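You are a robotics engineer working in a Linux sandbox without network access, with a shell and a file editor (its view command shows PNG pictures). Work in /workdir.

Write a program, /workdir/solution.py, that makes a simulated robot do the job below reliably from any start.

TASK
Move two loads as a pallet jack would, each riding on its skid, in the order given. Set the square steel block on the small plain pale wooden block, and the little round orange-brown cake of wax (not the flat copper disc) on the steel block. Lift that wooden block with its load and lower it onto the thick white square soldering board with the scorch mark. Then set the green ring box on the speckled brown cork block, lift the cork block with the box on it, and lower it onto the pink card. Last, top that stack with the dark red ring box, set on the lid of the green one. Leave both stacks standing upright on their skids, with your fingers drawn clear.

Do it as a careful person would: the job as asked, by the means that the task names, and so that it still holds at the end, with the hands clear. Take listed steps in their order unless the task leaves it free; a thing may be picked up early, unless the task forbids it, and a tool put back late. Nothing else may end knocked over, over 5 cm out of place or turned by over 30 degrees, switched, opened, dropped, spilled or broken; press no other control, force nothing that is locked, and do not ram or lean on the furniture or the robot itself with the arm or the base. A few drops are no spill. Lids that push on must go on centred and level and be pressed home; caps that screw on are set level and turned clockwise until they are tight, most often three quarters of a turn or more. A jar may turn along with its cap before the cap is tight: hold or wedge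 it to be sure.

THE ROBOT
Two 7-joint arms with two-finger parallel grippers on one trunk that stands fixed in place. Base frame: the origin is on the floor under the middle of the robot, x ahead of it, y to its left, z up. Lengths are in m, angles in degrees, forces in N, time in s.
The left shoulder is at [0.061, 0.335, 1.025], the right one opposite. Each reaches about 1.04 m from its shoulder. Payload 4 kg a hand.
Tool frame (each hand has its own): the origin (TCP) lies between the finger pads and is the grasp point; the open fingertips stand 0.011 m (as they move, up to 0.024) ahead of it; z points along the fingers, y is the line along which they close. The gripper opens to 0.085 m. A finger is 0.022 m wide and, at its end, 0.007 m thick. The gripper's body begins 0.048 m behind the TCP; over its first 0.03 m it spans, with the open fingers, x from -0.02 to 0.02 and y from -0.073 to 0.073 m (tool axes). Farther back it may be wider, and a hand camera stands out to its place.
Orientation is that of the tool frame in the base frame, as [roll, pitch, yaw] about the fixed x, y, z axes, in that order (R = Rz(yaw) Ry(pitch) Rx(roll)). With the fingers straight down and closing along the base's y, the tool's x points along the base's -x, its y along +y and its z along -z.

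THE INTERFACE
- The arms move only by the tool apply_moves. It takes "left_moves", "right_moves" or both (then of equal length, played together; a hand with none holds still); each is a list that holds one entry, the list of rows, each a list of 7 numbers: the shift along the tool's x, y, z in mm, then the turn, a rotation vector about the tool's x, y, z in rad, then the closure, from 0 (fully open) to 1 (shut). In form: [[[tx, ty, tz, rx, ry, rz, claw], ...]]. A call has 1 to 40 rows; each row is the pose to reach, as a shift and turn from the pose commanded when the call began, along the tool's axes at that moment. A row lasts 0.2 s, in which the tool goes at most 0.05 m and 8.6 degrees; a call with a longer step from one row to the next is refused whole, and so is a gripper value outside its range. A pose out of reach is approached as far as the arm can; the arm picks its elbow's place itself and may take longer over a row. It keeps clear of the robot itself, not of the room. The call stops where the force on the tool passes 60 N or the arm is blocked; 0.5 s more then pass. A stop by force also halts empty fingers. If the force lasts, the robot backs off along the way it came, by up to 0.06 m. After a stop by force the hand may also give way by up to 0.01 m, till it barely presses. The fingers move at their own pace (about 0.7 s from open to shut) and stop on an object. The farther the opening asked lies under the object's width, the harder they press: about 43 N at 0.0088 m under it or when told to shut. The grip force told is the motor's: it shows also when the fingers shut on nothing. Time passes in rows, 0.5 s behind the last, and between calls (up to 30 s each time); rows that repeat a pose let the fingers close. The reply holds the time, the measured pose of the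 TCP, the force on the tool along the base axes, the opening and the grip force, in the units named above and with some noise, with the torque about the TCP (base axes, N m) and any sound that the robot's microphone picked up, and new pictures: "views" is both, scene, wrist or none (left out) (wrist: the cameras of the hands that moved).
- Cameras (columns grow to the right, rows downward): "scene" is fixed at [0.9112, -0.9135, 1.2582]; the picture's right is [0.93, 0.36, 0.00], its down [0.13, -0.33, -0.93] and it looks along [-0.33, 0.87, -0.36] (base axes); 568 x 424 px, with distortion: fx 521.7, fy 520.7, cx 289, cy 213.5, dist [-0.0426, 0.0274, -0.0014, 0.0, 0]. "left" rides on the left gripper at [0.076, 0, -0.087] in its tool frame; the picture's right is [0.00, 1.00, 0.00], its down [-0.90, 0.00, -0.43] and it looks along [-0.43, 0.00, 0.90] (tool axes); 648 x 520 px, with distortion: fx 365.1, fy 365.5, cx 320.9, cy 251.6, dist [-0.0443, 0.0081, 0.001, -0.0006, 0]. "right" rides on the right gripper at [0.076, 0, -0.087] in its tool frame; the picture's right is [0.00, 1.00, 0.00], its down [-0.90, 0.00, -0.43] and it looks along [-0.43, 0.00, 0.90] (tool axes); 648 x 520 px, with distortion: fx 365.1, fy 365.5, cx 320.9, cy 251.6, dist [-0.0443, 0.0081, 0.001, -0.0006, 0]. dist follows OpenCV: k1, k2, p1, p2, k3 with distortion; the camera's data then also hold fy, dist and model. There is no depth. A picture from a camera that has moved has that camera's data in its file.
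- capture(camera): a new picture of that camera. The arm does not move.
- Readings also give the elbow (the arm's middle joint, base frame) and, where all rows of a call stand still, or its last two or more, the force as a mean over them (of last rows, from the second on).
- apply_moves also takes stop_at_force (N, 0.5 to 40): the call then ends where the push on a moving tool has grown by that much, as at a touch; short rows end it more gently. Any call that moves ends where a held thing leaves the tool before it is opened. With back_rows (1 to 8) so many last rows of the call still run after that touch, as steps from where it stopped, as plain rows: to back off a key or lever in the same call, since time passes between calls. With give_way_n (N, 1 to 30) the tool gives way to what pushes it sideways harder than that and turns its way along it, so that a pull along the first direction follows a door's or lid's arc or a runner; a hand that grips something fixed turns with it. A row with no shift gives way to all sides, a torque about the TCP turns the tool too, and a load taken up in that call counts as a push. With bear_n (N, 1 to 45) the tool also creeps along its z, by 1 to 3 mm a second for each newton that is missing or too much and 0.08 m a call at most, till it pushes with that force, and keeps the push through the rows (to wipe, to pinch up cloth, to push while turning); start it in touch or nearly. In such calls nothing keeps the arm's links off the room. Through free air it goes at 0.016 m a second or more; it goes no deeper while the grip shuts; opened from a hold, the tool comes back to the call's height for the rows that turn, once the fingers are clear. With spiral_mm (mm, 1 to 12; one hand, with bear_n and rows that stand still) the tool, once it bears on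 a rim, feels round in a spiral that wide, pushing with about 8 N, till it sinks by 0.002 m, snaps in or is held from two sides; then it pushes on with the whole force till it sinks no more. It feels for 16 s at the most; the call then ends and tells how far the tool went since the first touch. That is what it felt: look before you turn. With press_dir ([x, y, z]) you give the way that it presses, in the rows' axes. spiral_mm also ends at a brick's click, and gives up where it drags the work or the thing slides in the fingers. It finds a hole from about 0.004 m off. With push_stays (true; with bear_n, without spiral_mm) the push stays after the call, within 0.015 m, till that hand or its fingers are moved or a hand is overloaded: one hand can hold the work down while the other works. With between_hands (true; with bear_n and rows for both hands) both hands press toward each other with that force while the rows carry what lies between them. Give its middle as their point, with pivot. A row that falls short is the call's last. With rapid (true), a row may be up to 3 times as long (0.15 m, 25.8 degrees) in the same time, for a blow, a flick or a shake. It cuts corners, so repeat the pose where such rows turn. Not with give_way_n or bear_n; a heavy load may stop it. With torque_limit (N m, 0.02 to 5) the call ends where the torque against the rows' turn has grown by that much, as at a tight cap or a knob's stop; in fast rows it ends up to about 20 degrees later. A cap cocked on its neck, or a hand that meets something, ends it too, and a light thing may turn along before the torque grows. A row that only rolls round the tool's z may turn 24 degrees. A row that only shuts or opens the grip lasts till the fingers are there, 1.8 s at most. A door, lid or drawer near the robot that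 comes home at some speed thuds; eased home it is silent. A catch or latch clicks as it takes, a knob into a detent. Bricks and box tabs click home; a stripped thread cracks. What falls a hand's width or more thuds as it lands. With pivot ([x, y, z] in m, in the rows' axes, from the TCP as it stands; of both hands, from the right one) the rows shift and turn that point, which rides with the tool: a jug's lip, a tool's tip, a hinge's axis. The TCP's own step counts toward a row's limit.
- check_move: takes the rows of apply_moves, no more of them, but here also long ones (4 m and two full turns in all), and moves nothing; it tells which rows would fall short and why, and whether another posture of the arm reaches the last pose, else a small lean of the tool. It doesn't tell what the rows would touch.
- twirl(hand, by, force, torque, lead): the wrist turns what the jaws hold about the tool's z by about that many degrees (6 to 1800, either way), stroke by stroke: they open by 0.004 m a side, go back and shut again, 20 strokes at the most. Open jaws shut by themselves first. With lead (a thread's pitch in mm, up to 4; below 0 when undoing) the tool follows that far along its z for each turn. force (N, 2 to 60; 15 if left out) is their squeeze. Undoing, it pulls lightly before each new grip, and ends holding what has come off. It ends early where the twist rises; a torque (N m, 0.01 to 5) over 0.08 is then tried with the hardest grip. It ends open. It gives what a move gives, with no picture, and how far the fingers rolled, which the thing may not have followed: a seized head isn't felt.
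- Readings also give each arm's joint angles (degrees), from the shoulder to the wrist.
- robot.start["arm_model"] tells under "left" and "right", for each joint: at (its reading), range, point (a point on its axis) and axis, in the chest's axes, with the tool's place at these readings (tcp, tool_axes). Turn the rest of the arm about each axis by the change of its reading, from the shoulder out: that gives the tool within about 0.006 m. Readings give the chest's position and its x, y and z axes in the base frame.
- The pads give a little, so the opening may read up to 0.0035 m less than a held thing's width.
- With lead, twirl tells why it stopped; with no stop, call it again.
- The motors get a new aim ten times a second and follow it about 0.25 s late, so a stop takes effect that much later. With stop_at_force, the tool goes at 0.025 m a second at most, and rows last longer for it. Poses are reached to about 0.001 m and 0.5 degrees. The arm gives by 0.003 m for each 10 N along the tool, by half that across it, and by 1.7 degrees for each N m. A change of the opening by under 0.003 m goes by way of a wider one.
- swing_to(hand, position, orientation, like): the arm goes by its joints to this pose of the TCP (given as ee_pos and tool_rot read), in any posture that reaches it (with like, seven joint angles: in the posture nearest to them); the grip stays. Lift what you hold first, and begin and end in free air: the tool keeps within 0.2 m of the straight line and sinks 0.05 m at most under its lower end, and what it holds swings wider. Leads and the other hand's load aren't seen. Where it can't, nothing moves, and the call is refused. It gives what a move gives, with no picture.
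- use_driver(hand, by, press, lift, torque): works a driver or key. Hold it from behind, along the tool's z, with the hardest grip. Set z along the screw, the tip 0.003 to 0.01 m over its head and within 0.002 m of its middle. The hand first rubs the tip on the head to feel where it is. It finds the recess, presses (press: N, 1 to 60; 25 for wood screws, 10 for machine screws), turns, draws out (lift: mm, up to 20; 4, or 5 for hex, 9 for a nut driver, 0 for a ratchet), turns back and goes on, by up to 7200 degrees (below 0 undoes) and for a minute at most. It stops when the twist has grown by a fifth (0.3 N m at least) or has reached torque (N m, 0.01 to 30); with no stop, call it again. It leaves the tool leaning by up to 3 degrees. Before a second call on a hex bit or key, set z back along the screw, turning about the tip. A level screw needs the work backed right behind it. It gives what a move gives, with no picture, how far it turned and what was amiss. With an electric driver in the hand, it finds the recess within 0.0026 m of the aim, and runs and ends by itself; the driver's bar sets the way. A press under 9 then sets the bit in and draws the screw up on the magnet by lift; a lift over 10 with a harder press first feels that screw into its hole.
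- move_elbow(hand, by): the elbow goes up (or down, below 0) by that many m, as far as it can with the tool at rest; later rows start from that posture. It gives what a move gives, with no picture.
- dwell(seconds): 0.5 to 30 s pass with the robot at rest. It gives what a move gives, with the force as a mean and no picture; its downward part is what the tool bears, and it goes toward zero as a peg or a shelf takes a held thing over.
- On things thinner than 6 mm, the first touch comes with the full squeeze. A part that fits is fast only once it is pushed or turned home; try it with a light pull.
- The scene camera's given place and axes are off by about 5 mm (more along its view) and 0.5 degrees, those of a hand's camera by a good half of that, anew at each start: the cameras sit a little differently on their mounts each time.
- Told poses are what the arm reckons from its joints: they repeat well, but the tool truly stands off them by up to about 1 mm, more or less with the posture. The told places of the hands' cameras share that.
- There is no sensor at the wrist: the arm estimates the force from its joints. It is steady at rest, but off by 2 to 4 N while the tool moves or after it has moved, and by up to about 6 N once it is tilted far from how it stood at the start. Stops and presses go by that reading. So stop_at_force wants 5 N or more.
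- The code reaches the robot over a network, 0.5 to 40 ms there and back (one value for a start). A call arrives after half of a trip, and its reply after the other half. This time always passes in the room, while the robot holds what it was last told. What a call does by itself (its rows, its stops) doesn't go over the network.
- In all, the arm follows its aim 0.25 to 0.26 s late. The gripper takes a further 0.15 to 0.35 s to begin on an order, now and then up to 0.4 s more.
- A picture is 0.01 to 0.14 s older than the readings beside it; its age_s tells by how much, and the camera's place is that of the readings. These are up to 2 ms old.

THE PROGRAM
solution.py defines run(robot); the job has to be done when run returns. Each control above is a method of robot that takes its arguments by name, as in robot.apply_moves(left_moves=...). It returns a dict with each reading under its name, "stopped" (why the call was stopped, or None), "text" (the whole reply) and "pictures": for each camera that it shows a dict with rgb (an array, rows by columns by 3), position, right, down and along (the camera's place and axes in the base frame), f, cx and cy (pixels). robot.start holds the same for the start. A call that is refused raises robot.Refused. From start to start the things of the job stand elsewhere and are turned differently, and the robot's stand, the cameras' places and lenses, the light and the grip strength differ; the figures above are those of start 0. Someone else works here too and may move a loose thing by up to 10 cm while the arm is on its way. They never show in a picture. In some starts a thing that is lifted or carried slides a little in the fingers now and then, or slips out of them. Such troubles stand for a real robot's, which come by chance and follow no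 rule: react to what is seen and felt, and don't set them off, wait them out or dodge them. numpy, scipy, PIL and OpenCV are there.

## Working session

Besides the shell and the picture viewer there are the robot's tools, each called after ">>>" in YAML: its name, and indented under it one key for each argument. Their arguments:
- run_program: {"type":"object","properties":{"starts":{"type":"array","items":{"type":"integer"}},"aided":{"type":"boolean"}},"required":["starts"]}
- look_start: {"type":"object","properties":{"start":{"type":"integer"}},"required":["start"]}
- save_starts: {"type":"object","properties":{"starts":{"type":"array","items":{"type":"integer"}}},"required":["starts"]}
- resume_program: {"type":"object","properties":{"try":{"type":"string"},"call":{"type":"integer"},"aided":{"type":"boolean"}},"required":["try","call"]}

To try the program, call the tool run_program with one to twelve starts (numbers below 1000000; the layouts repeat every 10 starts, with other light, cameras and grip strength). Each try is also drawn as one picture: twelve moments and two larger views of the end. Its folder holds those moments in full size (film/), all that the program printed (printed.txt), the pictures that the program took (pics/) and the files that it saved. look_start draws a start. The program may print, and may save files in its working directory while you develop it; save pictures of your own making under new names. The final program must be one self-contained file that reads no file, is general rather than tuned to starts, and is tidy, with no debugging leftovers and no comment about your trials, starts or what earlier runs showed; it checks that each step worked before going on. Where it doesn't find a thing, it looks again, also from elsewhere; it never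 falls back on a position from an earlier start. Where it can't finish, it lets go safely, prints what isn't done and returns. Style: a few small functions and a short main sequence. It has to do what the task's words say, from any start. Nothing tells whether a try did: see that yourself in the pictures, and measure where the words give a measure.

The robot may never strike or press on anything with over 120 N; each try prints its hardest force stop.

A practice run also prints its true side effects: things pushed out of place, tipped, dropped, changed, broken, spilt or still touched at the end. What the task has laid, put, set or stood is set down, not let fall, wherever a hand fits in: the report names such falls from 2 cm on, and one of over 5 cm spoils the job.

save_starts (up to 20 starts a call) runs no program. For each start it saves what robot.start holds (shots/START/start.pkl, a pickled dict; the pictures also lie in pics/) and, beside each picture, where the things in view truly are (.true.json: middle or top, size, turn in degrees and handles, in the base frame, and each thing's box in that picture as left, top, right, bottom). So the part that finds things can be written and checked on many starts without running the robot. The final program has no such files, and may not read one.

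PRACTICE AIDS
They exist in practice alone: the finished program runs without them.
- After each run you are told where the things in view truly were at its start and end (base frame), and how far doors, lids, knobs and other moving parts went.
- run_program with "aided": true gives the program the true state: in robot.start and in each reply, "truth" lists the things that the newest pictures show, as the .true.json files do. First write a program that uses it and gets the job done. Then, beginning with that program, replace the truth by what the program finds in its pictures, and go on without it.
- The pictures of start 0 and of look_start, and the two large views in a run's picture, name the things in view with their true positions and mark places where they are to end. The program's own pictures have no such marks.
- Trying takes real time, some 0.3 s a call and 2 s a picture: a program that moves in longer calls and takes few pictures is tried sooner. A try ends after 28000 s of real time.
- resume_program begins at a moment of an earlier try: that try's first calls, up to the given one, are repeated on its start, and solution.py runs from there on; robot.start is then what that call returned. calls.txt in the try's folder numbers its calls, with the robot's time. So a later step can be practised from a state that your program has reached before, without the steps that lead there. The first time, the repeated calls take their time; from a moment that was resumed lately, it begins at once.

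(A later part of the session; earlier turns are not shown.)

>>> run_program:
  starts: [500,501,502,503,504,505,506,507,508,509]

```text
start 500: the program ran to its end; ended at 303 s after 159 calls; force stops 0; side effects: none; picture: runs/033_start500/film.png
truly, at the start (base frame, m): steel bench block middle [0.587, 0.345, 0.862], turned 95.0 degrees; wooden block middle [0.591, 0.185, 0.861], turned -126.0 degrees; beeswax cake middle [0.822, 0.195, 0.86], turned -64.0 degrees; steel bench block top [0.587, 0.345, 0.872], turned 87.0 degrees; soldering board top [0.801, -0.065, 0.868], turned -90.0 degrees; ring box middle [0.6, -0.149, 0.865], turned 140.0 degrees; sanding block middle [0.599, 0.03, 0.868], turned 23.0 degrees; index card middle [0.78, -0.305, 0.854], turned -3.0 degrees; ring box middle [0.615, -0.457, 0.865], turned 159.0 degrees; green ring box lid middle [0.6, -0.149, 0.885], turned to -0.0 degrees (shut 0.0, open 95.0); red ring box lid middle [0.615, -0.457, 0.885], turned to -0.0 degrees (shut 0.0, open 95.0); small cup middle [0.786, 0.132, 0.866], turned -90.0 degrees
truly, at the end (base frame, m): steel bench block middle [0.801, -0.065, 0.893], turned -4.0 degrees; wooden block middle [0.802, -0.065, 0.876], turned 176.0 degrees; beeswax cake middle [0.8, -0.066, 0.91], turned -127.0 degrees; steel bench block top [0.801, -0.065, 0.903], turned -12.0 degrees; soldering board top [0.801, -0.065, 0.868], turned -90.0 degrees; ring box middle [0.776, -0.302, 0.897], turned 86.0 degrees; sanding block middle [0.78, -0.303, 0.87], turned -3.0 degrees; index card middle [0.78, -0.305, 0.854], turned -2.0 degrees; ring box middle [0.777, -0.302, 0.933], turned 86.0 degrees; green ring box lid middle [0.776, -0.302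, 0.917], turned to -0.0 degrees (shut 0.0, open 95.0); copper blank middle [0.62, -0.41, 0.854], turned -90.0 degrees; copper tongs middle [0.591, -0.645, 0.858], turned -90.0 degrees; red ring box lid middle [0.777, -0.302, 0.953], turned to -0.0 degrees (shut 0.0, open 95.0); tongs leg middle [0.61, -0.639, 0.858], turned to -0.0 degrees (shut 0.0, open 10.0); bottle cap middle [0.75, -0.705, 0.979], turned -90.0 degrees; quench bowl middle [0.81, -0.44, 0.878], turned -90.0 degrees
truly, parts that move: green ring box lid turns from 0 (shut) to 95 (open) degrees: -0 at the start, -0 to 25.1 on the way, -0 at the end; red ring box lid turns from 0 (shut) to 95 (open) degrees: -0 at the start, -0 to -0 on the way, -0 at the end; tongs leg turns from 0 (shut) to 10 (open) degrees: -0 at the start, -0 to -0 on the way, -0 at the end; findings box catch turns from 0 (shut) to 80 (open) degrees: -0 at the start, -0 to -0 on the way, -0 at the end; findings box lid turns from 0 (shut) to 100 (open) degrees: -0 at the start, -0 to -0 on the way, -0 at the end; igniter button slides from 0 (shut) to 5 (open) mm: -0 at the start, -0 to -0 on the way, -0 at the end
Both stacks stand in place.

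start 501: the program ran to its end; ended at 1010 s after 436 calls; force stops 0; side effects: none; picture: runs/033_start501/film.png
truly, at the start (base frame, m): steel bench block middle [0.542, 0.421, 0.862], turned 130.0 degrees; wooden block middle [0.671, 0.286, 0.861], turned -16.0 degrees; beeswax cake middle [0.825, 0.117, 0.86], turned -161.0 degrees; steel bench block top [0.542, 0.421, 0.872], turned 122.0 degrees; soldering board top [0.751, -0.065, 0.868], turned -90.0 degrees; ring box middle [0.653, -0.371, 0.865], turned 14.0 degrees; sanding block middle [0.53, 0.128, 0.868], turned 82.0 degrees; index card middle [0.553, -0.13, 0.854], turned -26.0 degrees; ring box middle [0.641, -0.508, 0.865], turned 85.0 degrees; green ring box lid middle [0.653, -0.371, 0.885], turned to -0.0 degrees (shut 0.0, open 95.0); copper blank middle [0.57, -0.41, 0.854], turned -90.0 degrees; small cup middle [0.736, 0.132, 0.866], turned -90.0 degrees; slate tile middle [0.742, -0.078, 0.855], turned -96.0 degrees; soldering board middle [0.751, -0.065, 0.862], turned -94.0 degrees; red ring box lid middle [0.641, -0.508, 0.885], turned to -0.0 degrees (shut 0.0, open 95.0); polishing point middle [0.759, 0.1, 0.86], turned -82.0 degrees
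truly, at the end (base frame, m): steel bench block middle [0.75, -0.062, 0.893], turned 86.0 degrees; wooden block middle [0.751, -0.065, 0.876], turned -4.0 degrees; beeswax cake middle [0.75, -0.061, 0.91], turned -150.0 degrees; steel bench block top [0.75, -0.062, 0.903], turned 78.0 degrees; soldering board top [0.751, -0.065, 0.868], turned -90.0 degrees; ring box middle [0.554, -0.128, 0.897], turned 155.0 degrees; sanding block middle [0.554, -0.13, 0.87], turned 155.0 degrees; index card middle [0.552, -0.13, 0.854], turned -25.0 degrees; ring box middle [0.554, -0.127, 0.933], turned 65.0 degrees; green ring box lid middle [0.554, -0.128, 0.917], turned to -0.0 degrees (shut 0.0, open 95.0); copper blank middle [0.57, -0.41, 0.854], turned -90.0 degrees; red ring box lid middle [0.554, -0.127, 0.953], turned to -0.0 degrees (shut 0.0, open 95.0); copper tongs middle [0.541, -0.645, 0.858], turned -90.0 degrees; tongs leg middle [0.56, -0.639, 0.858], turned to -0.0 degrees (shut 0.0, open 10.0); quench bowl middle [0.76, -0.44, 0.878], turned -90.0 degrees; bottle cap middle [0.7, -0.705, 0.979], turned -90.0 degrees
truly, parts that move: green ring box lid turns from 0 (shut) to 95 (open) degrees: -0 at the start, -0 to 26.4 on the way, -0 at the end; red ring box lid turns from 0 (shut) to 95 (open) degrees: -0 at the start, -0 to -0 on the way, -0 at the end; tongs leg turns from 0 (shut) to 10 (open) degrees: -0 at the start, -0 to -0 on the way, -0 at the end; findings box catch turns from 0 (shut) to 80 (open) degrees: -0 at the start, -0 to -0 on the way, -0 at the end; igniter button slides from 0 (shut) to 5 (open) mm: -0 at the start, -0 to -0 on the way, -0 at the end; findings box lid turns from 0 (shut) to 100 (open) degrees: -0 at the start, -0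 to -0 on the way, -0 at the end
Looking again: the left hand did not arrive: stopped in row 14 (left hand): the held thing left the tool; the commanded pose is now the measured one.
Looking again: the green is not as it should be.
Looking again: the green is not as it should be.
Looking again: the green is not to be seen.
Looking again: the green is not as it should be.
Looking again: the cork is not in the fingers.
Looking again: the upturned green is not as it should be.
Looking again: the green is not to be seen.
Looking again: the upturned green is not as it should be.
Looking again: the cork is not as it should be.
Both stacks stand in place.

start 502: the program ran to its end; ended at 276 s after 153 calls; force stops 0; side effects: none; picture: runs/033_start502/film.png
truly, at the start (base frame, m): steel bench block middle [0.505, 0.395, 0.862], turned -87.0 degrees; wooden block middle [0.604, 0.352, 0.861], turned -103.0 degrees; beeswax cake middle [0.498, 0.246, 0.86], turned 128.0 degrees; steel bench block top [0.505, 0.395, 0.872], turned -95.0 degrees; soldering board top [0.751, -0.015, 0.868], turned -90.0 degrees; ring box middle [0.577, -0.274, 0.865], turned 155.0 degrees; sanding block middle [0.54, 0.036, 0.868], turned -12.0 degrees; index card middle [0.639, -0.435, 0.854], turned 90.0 degrees; ring box middle [0.548, -0.444, 0.865], turned -126.0 degrees; green ring box lid middle [0.577, -0.274, 0.885], turned to -0.0 degrees (shut 0.0, open 95.0); copper blank middle [0.57, -0.36, 0.854], turned -90.0 degrees; red ring box lid middle [0.548, -0.444, 0.885], turned to -0.0 degrees (shut 0.0, open 95.0)
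truly, at the end (base frame, m): steel bench block middle [0.75, -0.014, 0.893], turned 176.0 degrees; wooden block middle [0.749, -0.015, 0.876], turned 176.0 degrees; beeswax cake middle [0.75, -0.013, 0.91], turned 50.0 degrees; steel bench block top [0.75, -0.014, 0.903], turned 168.0 degrees; soldering board top [0.751, -0.015, 0.868], turned -90.0 degrees; ring box middle [0.638, -0.435, 0.897], turned -120.0 degrees; sanding block middle [0.639, -0.436, 0.87], turned 61.0 degrees; index card middle [0.639, -0.435, 0.854], turned 90.0 degrees; ring box middle [0.637, -0.435, 0.933], turned -120.0 degrees; green ring box lid middle [0.638, -0.435, 0.917], turned to -0.0 degrees (shut 0.0, open 95.0); red ring box lid middle [0.637, -0.435, 0.953], turned to -0.0 degrees (shut 0.0, open 95.0); copper blank middle [0.57, -0.36, 0.854], turned -90.0 degrees; copper tongs middle [0.541, -0.595, 0.858], turned -90.0 degrees; tongs leg middle [0.56, -0.589, 0.858], turned to -0.0 degrees (shut 0.0, open 10.0); bottle cap middle [0.7, -0.655, 0.979], turned -90.0 degrees; cleaning solution bottle middle [0.7, -0.655, 0.918], turned -90.0 degrees
truly, parts that move: green ring box lid turns from 0 (shut) to 95 (open) degrees: -0 at the start, -0 to -0 on the way, -0 at the end; red ring box lid turns from 0 (shut) to 95 (open) degrees: -0 at the start, -0 to -0 on the way, -0 at the end; tongs leg turns from 0 (shut) to 10 (open) degrees: -0 at the start, -0 to -0 on the way, -0 at the end; findings box catch turns from 0 (shut) to 80 (open) degrees: -0 at the start, -0 to -0 on the way, -0 at the end; gas slider slides from 0 (shut) to 8 (open) mm: 0 at the start, 0 to 0 on the way, 0 at the end
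Both stacks stand in place.

start 503: the program ran to its end; ended at 283 s after 153 calls; force stops 0; side effects: none; picture: runs/033_start503/film.png
truly, at the start (base frame, m): steel bench block middle [0.574, 0.343, 0.862], turned -47.0 degrees; wooden block middle [0.679, 0.151, 0.861], turned -83.0 degrees; beeswax cake middle [0.707, 0.368, 0.86], turned 177.0 degrees; steel bench block top [0.574, 0.343, 0.872], turned -55.0 degrees; soldering board top [0.801, -0.065, 0.868], turned -90.0 degrees; ring box middle [0.622, -0.185, 0.865], turned -111.0 degrees; sanding block middle [0.577, 0.021, 0.868], turned 77.0 degrees; index card middle [0.71, -0.29, 0.854], turned 0.0 degrees; ring box middle [0.615, -0.339, 0.865], turned -12.0 degrees; green ring box lid middle [0.622, -0.185, 0.885], turned to -0.0 degrees (shut 0.0, open 95.0); red ring box lid middle [0.615, -0.339, 0.885], turned to -0.0 degrees (shut 0.0, open 95.0); small cup middle [0.786, 0.132, 0.866], turned -90.0 degrees
truly, at the end (base frame, m): steel bench block middle [0.8, -0.066, 0.893], turned -4.0 degrees; wooden block middle [0.803, -0.067, 0.876], turned -4.0 degrees; beeswax cake middle [0.8, -0.066, 0.91], turned -113.0 degrees; steel bench block top [0.8, -0.066, 0.903], turned -12.0 degrees; soldering board top [0.801, -0.065, 0.868], turned -90.0 degrees; ring box middle [0.71, -0.288, 0.897], turned 180.0 degrees; sanding block middle [0.709, -0.289, 0.87], turned 1.0 degrees; index card middle [0.71, -0.29, 0.854], turned 0.0 degrees; ring box middle [0.71, -0.288, 0.933], turned -90.0 degrees; green ring box lid middle [0.71, -0.288, 0.917], turned to -0.0 degrees (shut 0.0, open 95.0); copper blank middle [0.62, -0.41, 0.854], turned -90.0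 degrees; red ring box lid middle [0.71, -0.288, 0.953], turned to -0.0 degrees (shut 0.0, open 95.0); copper tongs middle [0.591, -0.645, 0.858], turned -90.0 degrees; tongs leg middle [0.61, -0.639, 0.858], turned to -0.0 degrees (shut 0.0, open 10.0); bottle cap middle [0.75, -0.705, 0.979], turned -90.0 degrees; quench bowl middle [0.81, -0.44, 0.878], turned -90.0 degrees
truly, parts that move: green ring box lid turns from 0 (shut) to 95 (open) degrees: -0 at the start, -0 to -0 on the way, -0 at the end; red ring box lid turns from 0 (shut) to 95 (open) degrees: -0 at the start, -0 to -0 on the way, -0 at the end; tongs leg turns from 0 (shut) to 10 (open) degrees: -0 at the start, -0 to -0 on the way, -0 at the end; findings box catch turns from 0 (shut) to 80 (open) degrees: -0 at the start, -0 to -0 on the way, -0 at the end; findings box lid turns from 0 (shut) to 100 (open) degrees: -0 at the start, -0 to -0 on the way, -0 at the end; igniter button slides from 0 (shut) to 5 (open) mm: -0 at the start, -0 to -0 on the way, -0 at the end
Both stacks stand in place.

start 504: the program ran to its end; ended at 277 s after 154 calls; force stops 0; side effects: none; picture: runs/033_start504/film.png
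truly, at the start (base frame, m): steel bench block middle [0.722, 0.441, 0.862], turned 94.0 degrees; wooden block middle [0.717, 0.24, 0.861], turned -117.0 degrees; beeswax cake middle [0.634, 0.248, 0.86], turned 2.0 degrees; steel bench block top [0.722, 0.441, 0.872], turned 86.0 degrees; soldering board top [0.801, -0.115, 0.868], turned -90.0 degrees; ring box middle [0.556, -0.189, 0.865], turned -68.0 degrees; sanding block middle [0.588, -0.092, 0.868], turned -172.0 degrees; index card middle [0.692, -0.338, 0.854], turned -172.0 degrees; ring box middle [0.684, -0.447, 0.865], turned 114.0 degrees; green ring box lid middle [0.556, -0.189, 0.885], turned to -0.0 degrees (shut 0.0, open 95.0); small cup middle [0.786, 0.082, 0.866], turned -90.0 degrees; copper blank middle [0.62, -0.46, 0.854], turned -90.0 degrees; red ring box lid middle [0.684, -0.447, 0.885], turned to -0.0 degrees (shut 0.0, open 95.0); polishing point middle [0.809, 0.05, 0.86], turned -82.0 degrees
truly, at the end (base frame, m): steel bench block middle [0.8, -0.115, 0.893], turned -5.0 degrees; wooden block middle [0.799, -0.116, 0.876], turned 176.0 degrees; beeswax cake middle [0.8, -0.115, 0.91], turned -64.0 degrees; steel bench block top [0.8, -0.115, 0.903], turned -13.0 degrees; soldering board top [0.801, -0.115, 0.868], turned -90.0 degrees; ring box middle [0.691, -0.338, 0.897], turned -83.0 degrees; sanding block middle [0.692, -0.339, 0.87], turned -173.0 degrees; index card middle [0.692, -0.338, 0.854], turned -172.0 degrees; ring box middle [0.69, -0.339, 0.933], turned 97.0 degrees; green ring box lid middle [0.691, -0.338, 0.917], turned to -0.0 degrees (shut 0.0, open 95.0); red ring box lid middle [0.69, -0.339, 0.953], turned to -0.0 degrees (shut 0.0, open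 95.0); copper blank middle [0.62, -0.46, 0.854], turned -90.0 degrees; copper tongs middle [0.591, -0.695, 0.858], turned -90.0 degrees; tongs leg middle [0.61, -0.689, 0.858], turned to -0.0 degrees (shut 0.0, open 10.0); quench bowl middle [0.81, -0.49, 0.878], turned -90.0 degrees; bottle cap middle [0.75, -0.755, 0.979], turned -90.0 degrees
truly, parts that move: green ring box lid turns from 0 (shut) to 95 (open) degrees: -0 at the start, -0 to -0 on the way, -0 at the end; red ring box lid turns from 0 (shut) to 95 (open) degrees: -0 at the start, -0 to -0 on the way, -0 at the end; tongs leg turns from 0 (shut) to 10 (open) degrees: -0 at the start, -0 to -0 on the way, -0 at the end; findings box catch turns from 0 (shut) to 80 (open) degrees: -0 at the start, -0 to -0 on the way, -0 at the end; findings box lid turns from 0 (shut) to 100 (open) degrees: -0 at the start, -0 to -0 on the way, -0 at the end; igniter button slides from 0 (shut) to 5 (open) mm: -0 at the start, -0 to -0 on the way, -0 at the end; gas slider slides from 0 (shut) to 8 (open) mm: 0 at the start, 0 to 0 on the way, 0 at the end
Both stacks stand in place.

start 505: the program ran to its end; ended at 285 s after 156 calls; force stops 0; side effects: none; picture: runs/033_start505/film.png
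truly, at the start (base frame, m): steel bench block middle [0.799, 0.216, 0.862], turned 154.0 degrees; wooden block middle [0.631, 0.184, 0.861], turned 43.0 degrees; beeswax cake middle [0.71, 0.338, 0.86], turned 163.0 degrees; steel bench block top [0.799, 0.216, 0.872], turned 146.0 degrees; soldering board top [0.801, -0.065, 0.868], turned -90.0 degrees; ring box middle [0.613, -0.218, 0.865], turned -75.0 degrees; sanding block middle [0.591, -0.113, 0.868], turned 93.0 degrees; index card middle [0.767, -0.328, 0.854], turned -3.0 degrees; ring box middle [0.557, -0.499, 0.865], turned -76.0 degrees; green ring box lid middle [0.613, -0.218, 0.885], turned to -0.0 degrees (shut 0.0, open 95.0); copper blank middle [0.62, -0.41, 0.854], turned -90.0 degrees; red ring box lid middle [0.557, -0.499, 0.885], turned to -0.0 degrees (shut 0.0, open 95.0)
truly, at the end (base frame, m): steel bench block middle [0.8, -0.065, 0.893], turned 85.0 degrees; wooden block middle [0.801, -0.066, 0.876], turned -4.0 degrees; beeswax cake middle [0.8, -0.065, 0.91], turned 114.0 degrees; steel bench block top [0.8, -0.065, 0.903], turned 77.0 degrees; soldering board top [0.801, -0.065, 0.868], turned -90.0 degrees; ring box middle [0.767, -0.331, 0.897], turned -94.0 degrees; sanding block middle [0.768, -0.329, 0.87], turned -4.0 degrees; index card middle [0.767, -0.328, 0.854], turned -3.0 degrees; ring box middle [0.767, -0.33, 0.933], turned -93.0 degrees; green ring box lid middle [0.767, -0.331, 0.917], turned to -0.0 degrees (shut 0.0, open 95.0); copper blank middle [0.62, -0.41, 0.854], turned -90.0 degrees; red ring box lid middle [0.767, -0.33, 0.953], turned to -0.0 degrees (shut 0.0, open 95.0); copper tongs middle [0.591, -0.645, 0.858], turned -90.0 degrees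; tongs leg middle [0.61, -0.639, 0.858], turned to -0.0 degrees (shut 0.0, open 10.0); bottle cap middle [0.75, -0.705, 0.979], turned -90.0 degrees; quench bowl middle [0.81, -0.44, 0.878], turned -90.0 degrees
truly, parts that move: green ring box lid turns from 0 (shut) to 95 (open) degrees: -0 at the start, -0 to -0 on the way, -0 at the end; red ring box lid turns from 0 (shut) to 95 (open) degrees: -0 at the start, -0 to -0 on the way, -0 at the end; tongs leg turns from 0 (shut) to 10 (open) degrees: -0 at the start, -0 to -0 on the way, -0 at the end; findings box catch turns from 0 (shut) to 80 (open) degrees: -0 at the start, -0 to -0 on the way, -0 at the end; igniter button slides from 0 (shut) to 5 (open) mm: -0 at the start, -0 to -0 on the way, -0 at the end; findings box lid turns from 0 (shut) to 100 (open) degrees: -0 at the start, -0 to -0 on the way, -0 at the end
Both stacks stand in place.

start 506: the program ran to its end; ended at 326 s after 181 calls; force stops 0; side effects: none; picture: runs/033_start506/film.png
truly, at the start (base frame, m): steel bench block middle [0.695, 0.39, 0.862], turned -141.0 degrees; wooden block middle [0.652, 0.225, 0.861], turned 89.0 degrees; beeswax cake middle [0.751, 0.303, 0.86], turned 29.0 degrees; steel bench block top [0.695, 0.39, 0.872], turned -149.0 degrees; soldering board top [0.751, -0.015, 0.868], turned -90.0 degrees; ring box middle [0.519, -0.352, 0.865], turned 65.0 degrees; sanding block middle [0.564, 0.005, 0.868], turned -68.0 degrees; index card middle [0.561, -0.128, 0.856], turned -166.0 degrees; ring box middle [0.653, -0.328, 0.865], turned 153.0 degrees; green ring box lid middle [0.519, -0.352, 0.885], turned to -0.0 degrees (shut 0.0, open 95.0); copper blank middle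 [0.57, -0.36, 0.854], turned -90.0 degrees; red ring box lid middle [0.653, -0.328, 0.885], turned to -0.0 degrees (shut 0.0, open 95.0)
truly, at the end (base frame, m): steel bench block middle [0.749, -0.014, 0.893], turned -4.0 degrees; wooden block middle [0.751, -0.012, 0.876], turned 176.0 degrees; beeswax cake middle [0.749, -0.015, 0.91], turned 113.0 degrees; steel bench block top [0.749, -0.014, 0.903], turned -12.0 degrees; soldering board top [0.751, -0.015, 0.868], turned -90.0 degrees; ring box middle [0.559, -0.125, 0.898], turned 14.0 degrees; sanding block middle [0.556, -0.127, 0.871], turned -166.0 degrees; index card middle [0.56, -0.127, 0.856], turned -168.0 degrees; ring box middle [0.559, -0.124, 0.934], turned -166.0 degrees; green ring box lid middle [0.559, -0.125, 0.918], turned to -0.0 degrees (shut 0.0, open 95.0); copper blank middle [0.57, -0.36, 0.854], turned -90.0 degrees; red ring box lid middle [0.559, -0.123, 0.954], turned to -0.0 degrees (shut 0.0, open 95.0); copper tongs middle [0.541, -0.595, 0.858], turned -90.0 degrees; tongs leg middle [0.56, -0.589, 0.858], turned to -0.0 degrees (shut 0.0, open 10.0); bottle cap middle [0.7, -0.655, 0.979], turned -90.0 degrees; quench bowl middle [0.76, -0.39, 0.878], turned -90.0 degrees
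truly, parts that move: green ring box lid turns from 0 (shut) to 95 (open) degrees: -0 at the start, -0 to 0.1 on the way, -0 at the end; red ring box lid turns from 0 (shut) to 95 (open) degrees: -0 at the start, -0 to -0 on the way, -0 at the end; tongs leg turns from 0 (shut) to 10 (open) degrees: -0 at the start, -0 to -0 on the way, -0 at the end; findings box catch turns from 0 (shut) to 80 (open) degrees: -0 at the start, -0 to -0 on the way, -0 at the end; findings box lid turns from 0 (shut) to 100 (open) degrees: -0 at the start, -0 to -0 on the way, -0 at the end
Looking again: the left hand did not arrive: stopped in row 11 (left hand): the held thing left the tool; the commanded pose is now the measured one.
Both stacks stand in place.

start 507: the program ran to its end; ended at 317 s after 179 calls; force stops 0; side effects: none; picture: runs/033_start507/film.png
truly, at the start (base frame, m): steel bench block middle [0.523, 0.316, 0.862], turned -170.0 degrees; wooden block middle [0.665, 0.284, 0.861], turned 37.0 degrees; beeswax cake middle [0.655, 0.117, 0.86], turned -17.0 degrees; steel bench block top [0.523, 0.316, 0.872], turned -178.0 degrees; soldering board top [0.751, -0.065, 0.868], turned -90.0 degrees; ring box middle [0.583, -0.007, 0.865], turned -88.0 degrees; sanding block middle [0.544, 0.098, 0.868], turned -152.0 degrees; index card middle [0.651, -0.293, 0.856], turned -160.0 degrees; ring box middle [0.523, -0.095, 0.865], turned 165.0 degrees; green ring box lid middle [0.583, -0.007, 0.885], turned to -0.0 degrees (shut 0.0, open 95.0); red ring box lid middle [0.523, -0.095, 0.885], turned to -0.0 degrees (shut 0.0, open 95.0); small cup middle [0.736, 0.132, 0.866], turned -90.0 degrees
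truly, at the end (base frame, m): steel bench block middle [0.753, -0.064, 0.893], turned 176.0 degrees; wooden block middle [0.752, -0.066, 0.876], turned -4.0 degrees; beeswax cake middle [0.753, -0.064, 0.91], turned -51.0 degrees; steel bench block top [0.753, -0.064, 0.903], turned 168.0 degrees; soldering board top [0.751, -0.065, 0.868], turned -90.0 degrees; ring box middle [0.651, -0.293, 0.899], turned -70.0 degrees; sanding block middle [0.652, -0.294, 0.872], turned -160.0 degrees; index card middle [0.651, -0.294, 0.856], turned -161.0 degrees; ring box middle [0.65, -0.292, 0.934], turned -161.0 degrees; green ring box lid middle [0.651, -0.293, 0.918], turned to -0.0 degrees (shut 0.0, open 95.0); red ring box lid middle [0.65, -0.292, 0.954], turned to -0.0 degrees (shut 0.0, open 95.0); copper blank middle [0.57, -0.41, 0.854], turned -90.0 degrees; copper tongs middle [0.541, -0.645, 0.858], turned -90.0 degrees; tongs leg middle [0.56, -0.639, 0.858], turned to -0.0 degrees (shut 0.0, open 10.0); quench bowl middle [0.76, -0.44, 0.878], turned -90.0 degrees; bottle cap middle [0.7, -0.705, 0.979], turned -90.0 degrees
truly, parts that move: green ring box lid turns from 0 (shut) to 95 (open) degrees: -0 at the start, -0 to -0 on the way, -0 at the end; red ring box lid turns from 0 (shut) to 95 (open) degrees: -0 at the start, -0 to -0 on the way, -0 at the end; findings box catch turns from 0 (shut) to 80 (open) degrees: -0 at the start, -0 to -0 on the way, -0 at the end; igniter button slides from 0 (shut) to 5 (open) mm: -0 at the start, -0 to -0 on the way, -0 at the end; tongs leg turns from 0 (shut) to 10 (open) degrees: -0 at the start, -0 to -0 on the way, -0 at the end; findings box lid turns from 0 (shut) to 100 (open) degrees: -0 at the start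, -0 to -0 on the way, -0 at the end
Looking again: the steel is not as it should be.
Both stacks stand in place.

start 508: the program ran to its end; ended at 279 s after 157 calls; force stops 0; side effects: none; picture: runs/033_start508/film.png
truly, at the start (base frame, m): steel bench block middle [0.603, 0.445, 0.862], turned -157.0 degrees; wooden block middle [0.67, 0.184, 0.861], turned -110.0 degrees; beeswax cake middle [0.839, 0.364, 0.86], turned 81.0 degrees; steel bench block top [0.603, 0.445, 0.872], turned -165.0 degrees; soldering board top [0.801, -0.065, 0.868], turned -90.0 degrees; ring box middle [0.551, -0.133, 0.865], turned -85.0 degrees; sanding block middle [0.594, -0.015, 0.868], turned 87.0 degrees; index card middle [0.628, -0.492, 0.854], turned 177.0 degrees; ring box middle [0.632, -0.196, 0.865], turned -125.0 degrees; green ring box lid middle [0.551, -0.133, 0.885], turned to -0.0 degrees (shut 0.0, open 95.0); red ring box lid middle [0.632, -0.196, 0.885], turned to -0.0 degrees (shut 0.0, open 95.0); copper blank middle [0.62, -0.41, 0.854], turned -90.0 degrees; small cup middle [0.786, 0.132, 0.866], turned -90.0 degrees
truly, at the end (base frame, m): steel bench block middle [0.803, -0.064, 0.893], turned 86.0 degrees; wooden block middle [0.801, -0.066, 0.876], turned 175.0 degrees; soldering board top [0.801, -0.065, 0.868], turned -90.0 degrees; ring box middle [0.627, -0.495, 0.897], turned 176.0 degrees; sanding block middle [0.626, -0.493, 0.87], turned -4.0 degrees; index card middle [0.628, -0.492, 0.854], turned 177.0 degrees; ring box middle [0.626, -0.495, 0.933], turned -94.0 degrees; green ring box lid middle [0.627, -0.495, 0.917], turned to -0.0 degrees (shut 0.0, open 95.0); red ring box lid middle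 [0.626, -0.495, 0.953], turned to -0.0 degrees (shut 0.0, open 95.0); copper blank middle [0.62, -0.41, 0.854], turned -90.0 degrees; copper tongs middle [0.591, -0.645, 0.858], turned -90.0 degrees; tongs leg middle [0.61, -0.639, 0.858], turned to -0.0 degrees (shut 0.0, open 10.0); bottle cap middle [0.75, -0.705, 0.979], turned -90.0 degrees; quench bowl middle [0.81, -0.44, 0.878], turned -90.0 degrees; cleaning solution bottle middle [0.75, -0.705, 0.918], turned -90.0 degrees
truly, parts that move: green ring box lid turns from 0 (shut) to 95 (open) degrees: -0 at the start, -0 to 0.2 on the way, -0 at the end; red ring box lid turns from 0 (shut) to 95 (open) degrees: -0 at the start, -0 to -0 on the way, -0 at the end; tongs leg turns from 0 (shut) to 10 (open) degrees: -0 at the start, -0 to -0 on the way, -0 at the end; findings box catch turns from 0 (shut) to 80 (open) degrees: -0 at the start, -0 to -0 on the way, -0 at the end; findings box lid turns from 0 (shut) to 100 (open) degrees: -0 at the start, -0 to -0 on the way, -0 at the end; igniter button slides from 0 (shut) to 5 (open) mm: -0 at the start, -0 to -0 on the way, -0 at the end
Both stacks stand in place.

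start 509: the program ran to its end; ended at 282 s after 154 calls; force stops 0; side effects: none; picture: runs/033_start509/film.png
truly, at the start (base frame, m): steel bench block middle [0.794, 0.258, 0.862], turned 165.0 degrees; wooden block middle [0.627, 0.065, 0.861], turned 54.0 degrees; beeswax cake middle [0.87, 0.139, 0.86], turned -133.0 degrees; steel bench block top [0.794, 0.258, 0.872], turned 157.0 degrees; soldering board top [0.851, -0.115, 0.868], turned -90.0 degrees; ring box middle [0.603, -0.192, 0.865], turned 74.0 degrees; sanding block middle [0.628, -0.047, 0.868], turned 175.0 degrees; index card middle [0.829, -0.348, 0.856], turned -29.0 degrees; ring box middle [0.678, -0.376, 0.865], turned 9.0 degrees; green ring box lid middle [0.603, -0.192, 0.885], turned to -0.0 degrees (shut 0.0, open 95.0); red ring box lid middle [0.678, -0.376, 0.885], turned to -0.0 degrees (shut 0.0, open 95.0)
truly, at the end (base frame, m): steel bench block middle [0.85, -0.116, 0.893], turned 87.0 degrees; wooden block middle [0.848, -0.117, 0.876], turned -3.0 degrees; beeswax cake middle [0.851, -0.114, 0.91], turned 165.0 degrees; steel bench block top [0.85, -0.116, 0.903], turned 79.0 degrees; soldering board top [0.851, -0.115, 0.868], turned -90.0 degrees; ring box middle [0.83, -0.349, 0.897], turned 61.0 degrees; sanding block middle [0.829, -0.352, 0.87], turned 152.0 degrees; index card middle [0.827, -0.351, 0.854], turned -25.0 degrees; ring box middle [0.831, -0.351, 0.933], turned -29.0 degrees; green ring box lid middle [0.83, -0.349, 0.917], turned to -0.0 degrees (shut 0.0, open 95.0); copper blank middle [0.67, -0.46, 0.854], turned -90.0 degrees; red ring box lid middle [0.831, -0.351, 0.953], turned to -0.0 degrees (shut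 0.0, open 95.0); copper tongs middle [0.641, -0.695, 0.858], turned -90.0 degrees; tongs leg middle [0.66, -0.689, 0.858], turned to -0.0 degrees (shut 0.0, open 10.0); quench bowl middle [0.86, -0.49, 0.878], turned -90.0 degrees; bottle cap middle [0.8, -0.755, 0.979], turned -90.0 degrees
truly, parts that move: green ring box lid turns from 0 (shut) to 95 (open) degrees: -0 at the start, -0 to -0 on the way, -0 at the end; red ring box lid turns from 0 (shut) to 95 (open) degrees: -0 at the start, -0 to -0 on the way, -0 at the end; tongs leg turns from 0 (shut) to 10 (open) degrees: -0 at the start, -0 to -0 on the way, -0 at the end; findings box catch turns from 0 (shut) to 80 (open) degrees: -0 at the start, -0 to -0 on the way, -0 at the end; findings box lid turns from 0 (shut) to 100 (open) degrees: -0 at the start, -0 to -0 on the way, -0 at the end; igniter button slides from 0 (shut) to 5 (open) mm: -0 at the start, -0 to -0 on the way, -0 at the end
Both stacks stand in place.
```

View /workdir/runs/033_start508/film.png

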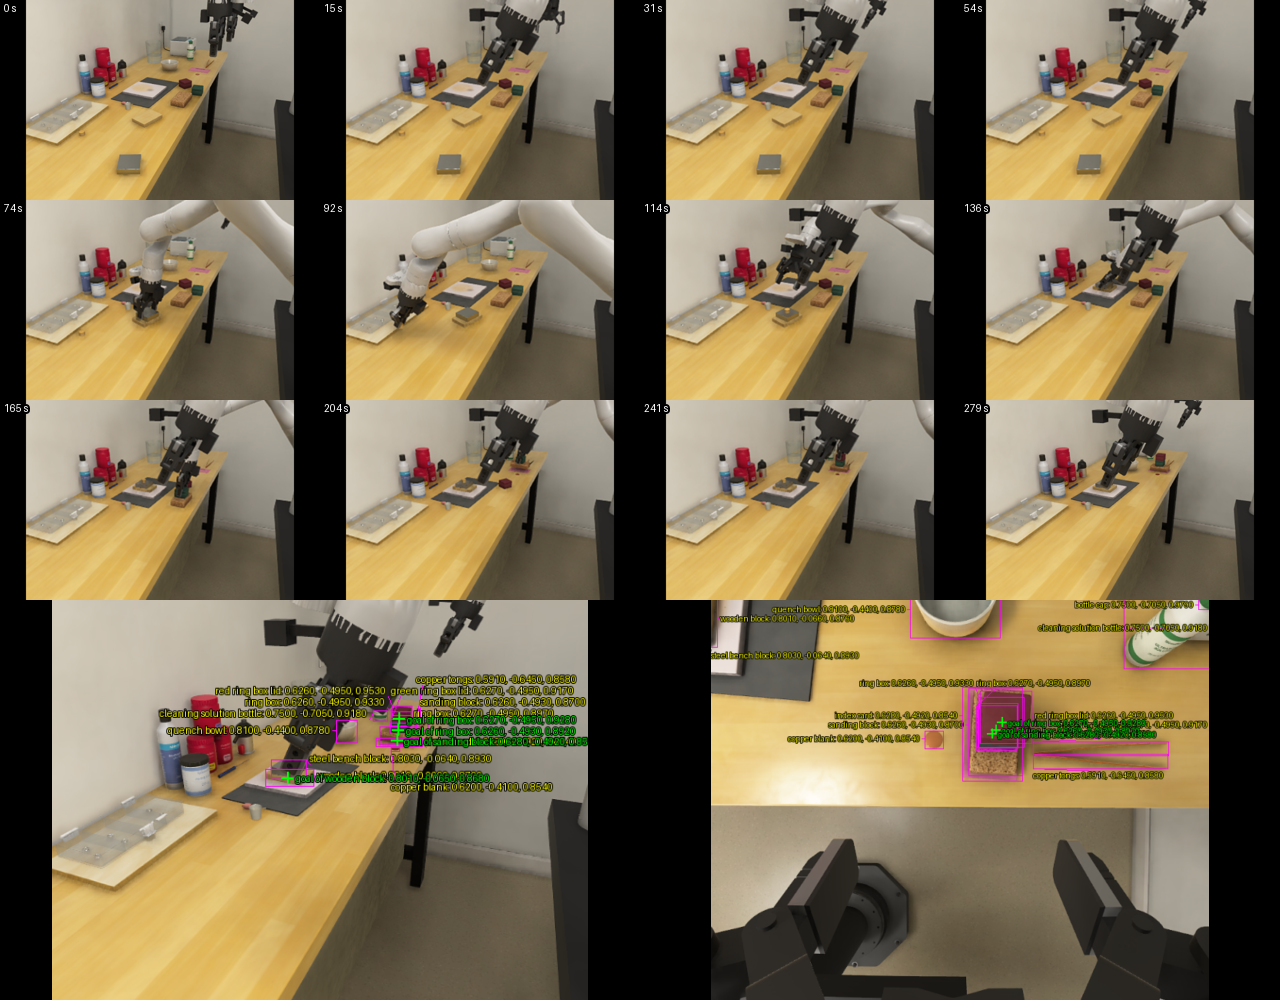

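View /workdir/runs/033_start501/film.png

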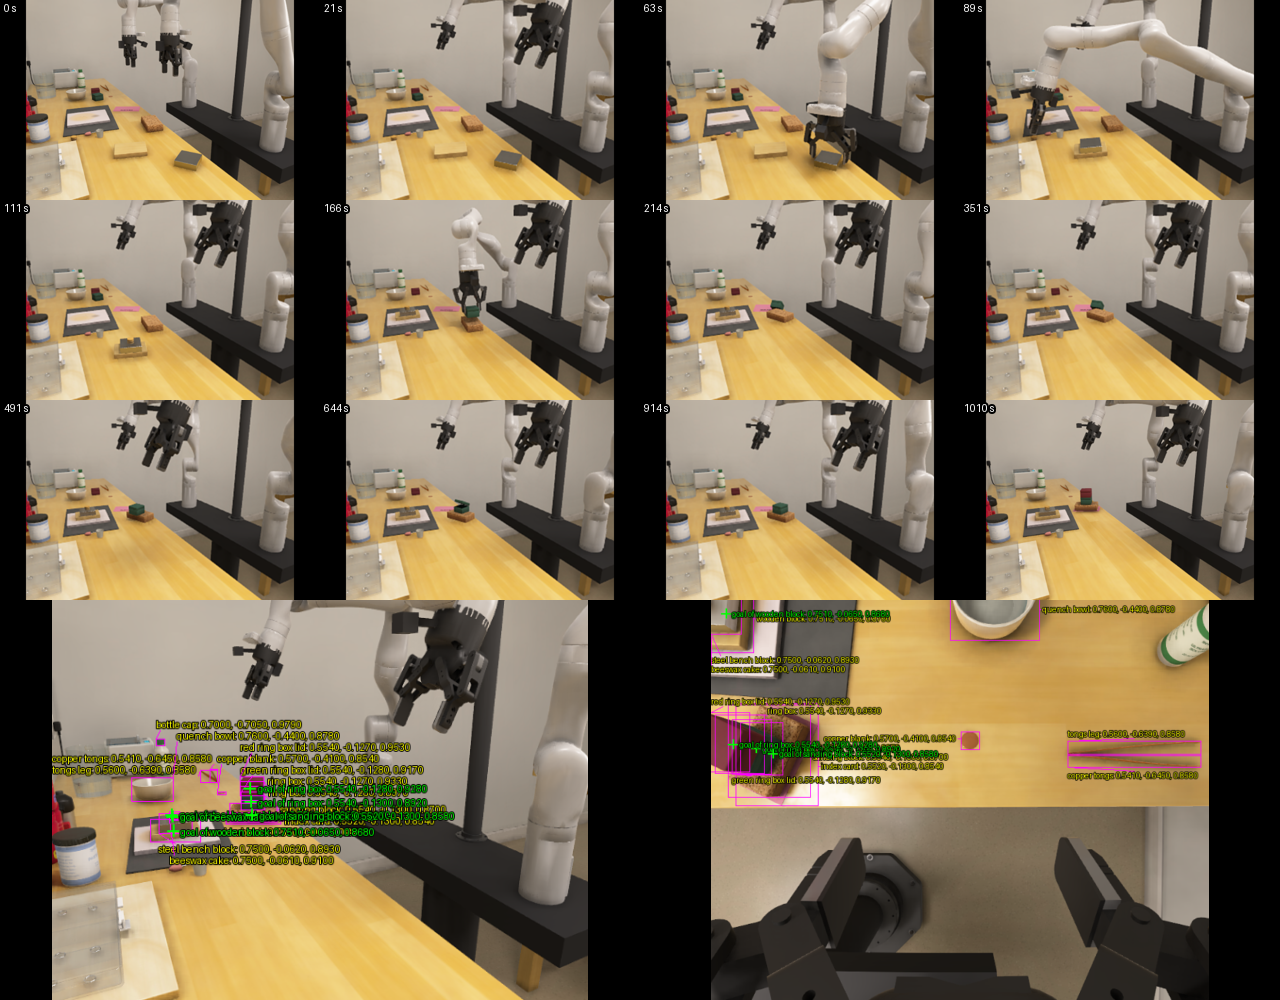

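```bash
cd /workdir/runs; ls 033_start508 033_start508/film; ls 033_start508/pics | tail -20; cat ../dev/t31.py ../dev/t30.py; head -5 033_start501/calls.txt
```

```text
033_start508:
calls.txt
film
film.png
pics
printed.txt
solution.py

033_start508/film:
00_0s.png
01_15s.png
02_31s.png
03_54s.png
04_74s.png
05_92s.png
06_114s.png
07_136s.png
08_165s.png
09_204s.png
10_241s.png
11_279s.png
159_right.json
159_right.png
172_right.json
172_right.png
175_left.json
175_left.png
177_left.json
177_left.png
179_left.json
179_left.png
182_left.json
182_left.png
184_right.json
184_right.png
186_right.json
186_right.png
188_right.json
188_right.png
190_right.json
190_right.png
from pics import *
import sys
E=entries(sys.argv[1]); idx=[int(a) for a in sys.argv[2:]]
ims=[cv2.putText(np.clip(255*(E[i]['pic']['rgb'][:,:,::-1]/255.)**0.6,0,255).astype(np.uint8).copy(),str(i),(10,30),0,1,(0,0,255),2) for i in idx]
while len(ims)%3: ims.append(0*ims[0])
cv2.imwrite('m.png',np.vstack([np.hstack(ims[i:i+3]) for i in range(0,len(ims),3)]))
from pics import *
import sys
E=entries(sys.argv[1])
for i,e in enumerate(E): print(i,e['n'],e['side'],e['pose'].round(3).tolist())
1 5.2 s apply_moves
2 10.3 s apply_moves
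3 15.4 s apply_moves
4 20.5 s apply_moves
5 23.4 s apply_moves
```

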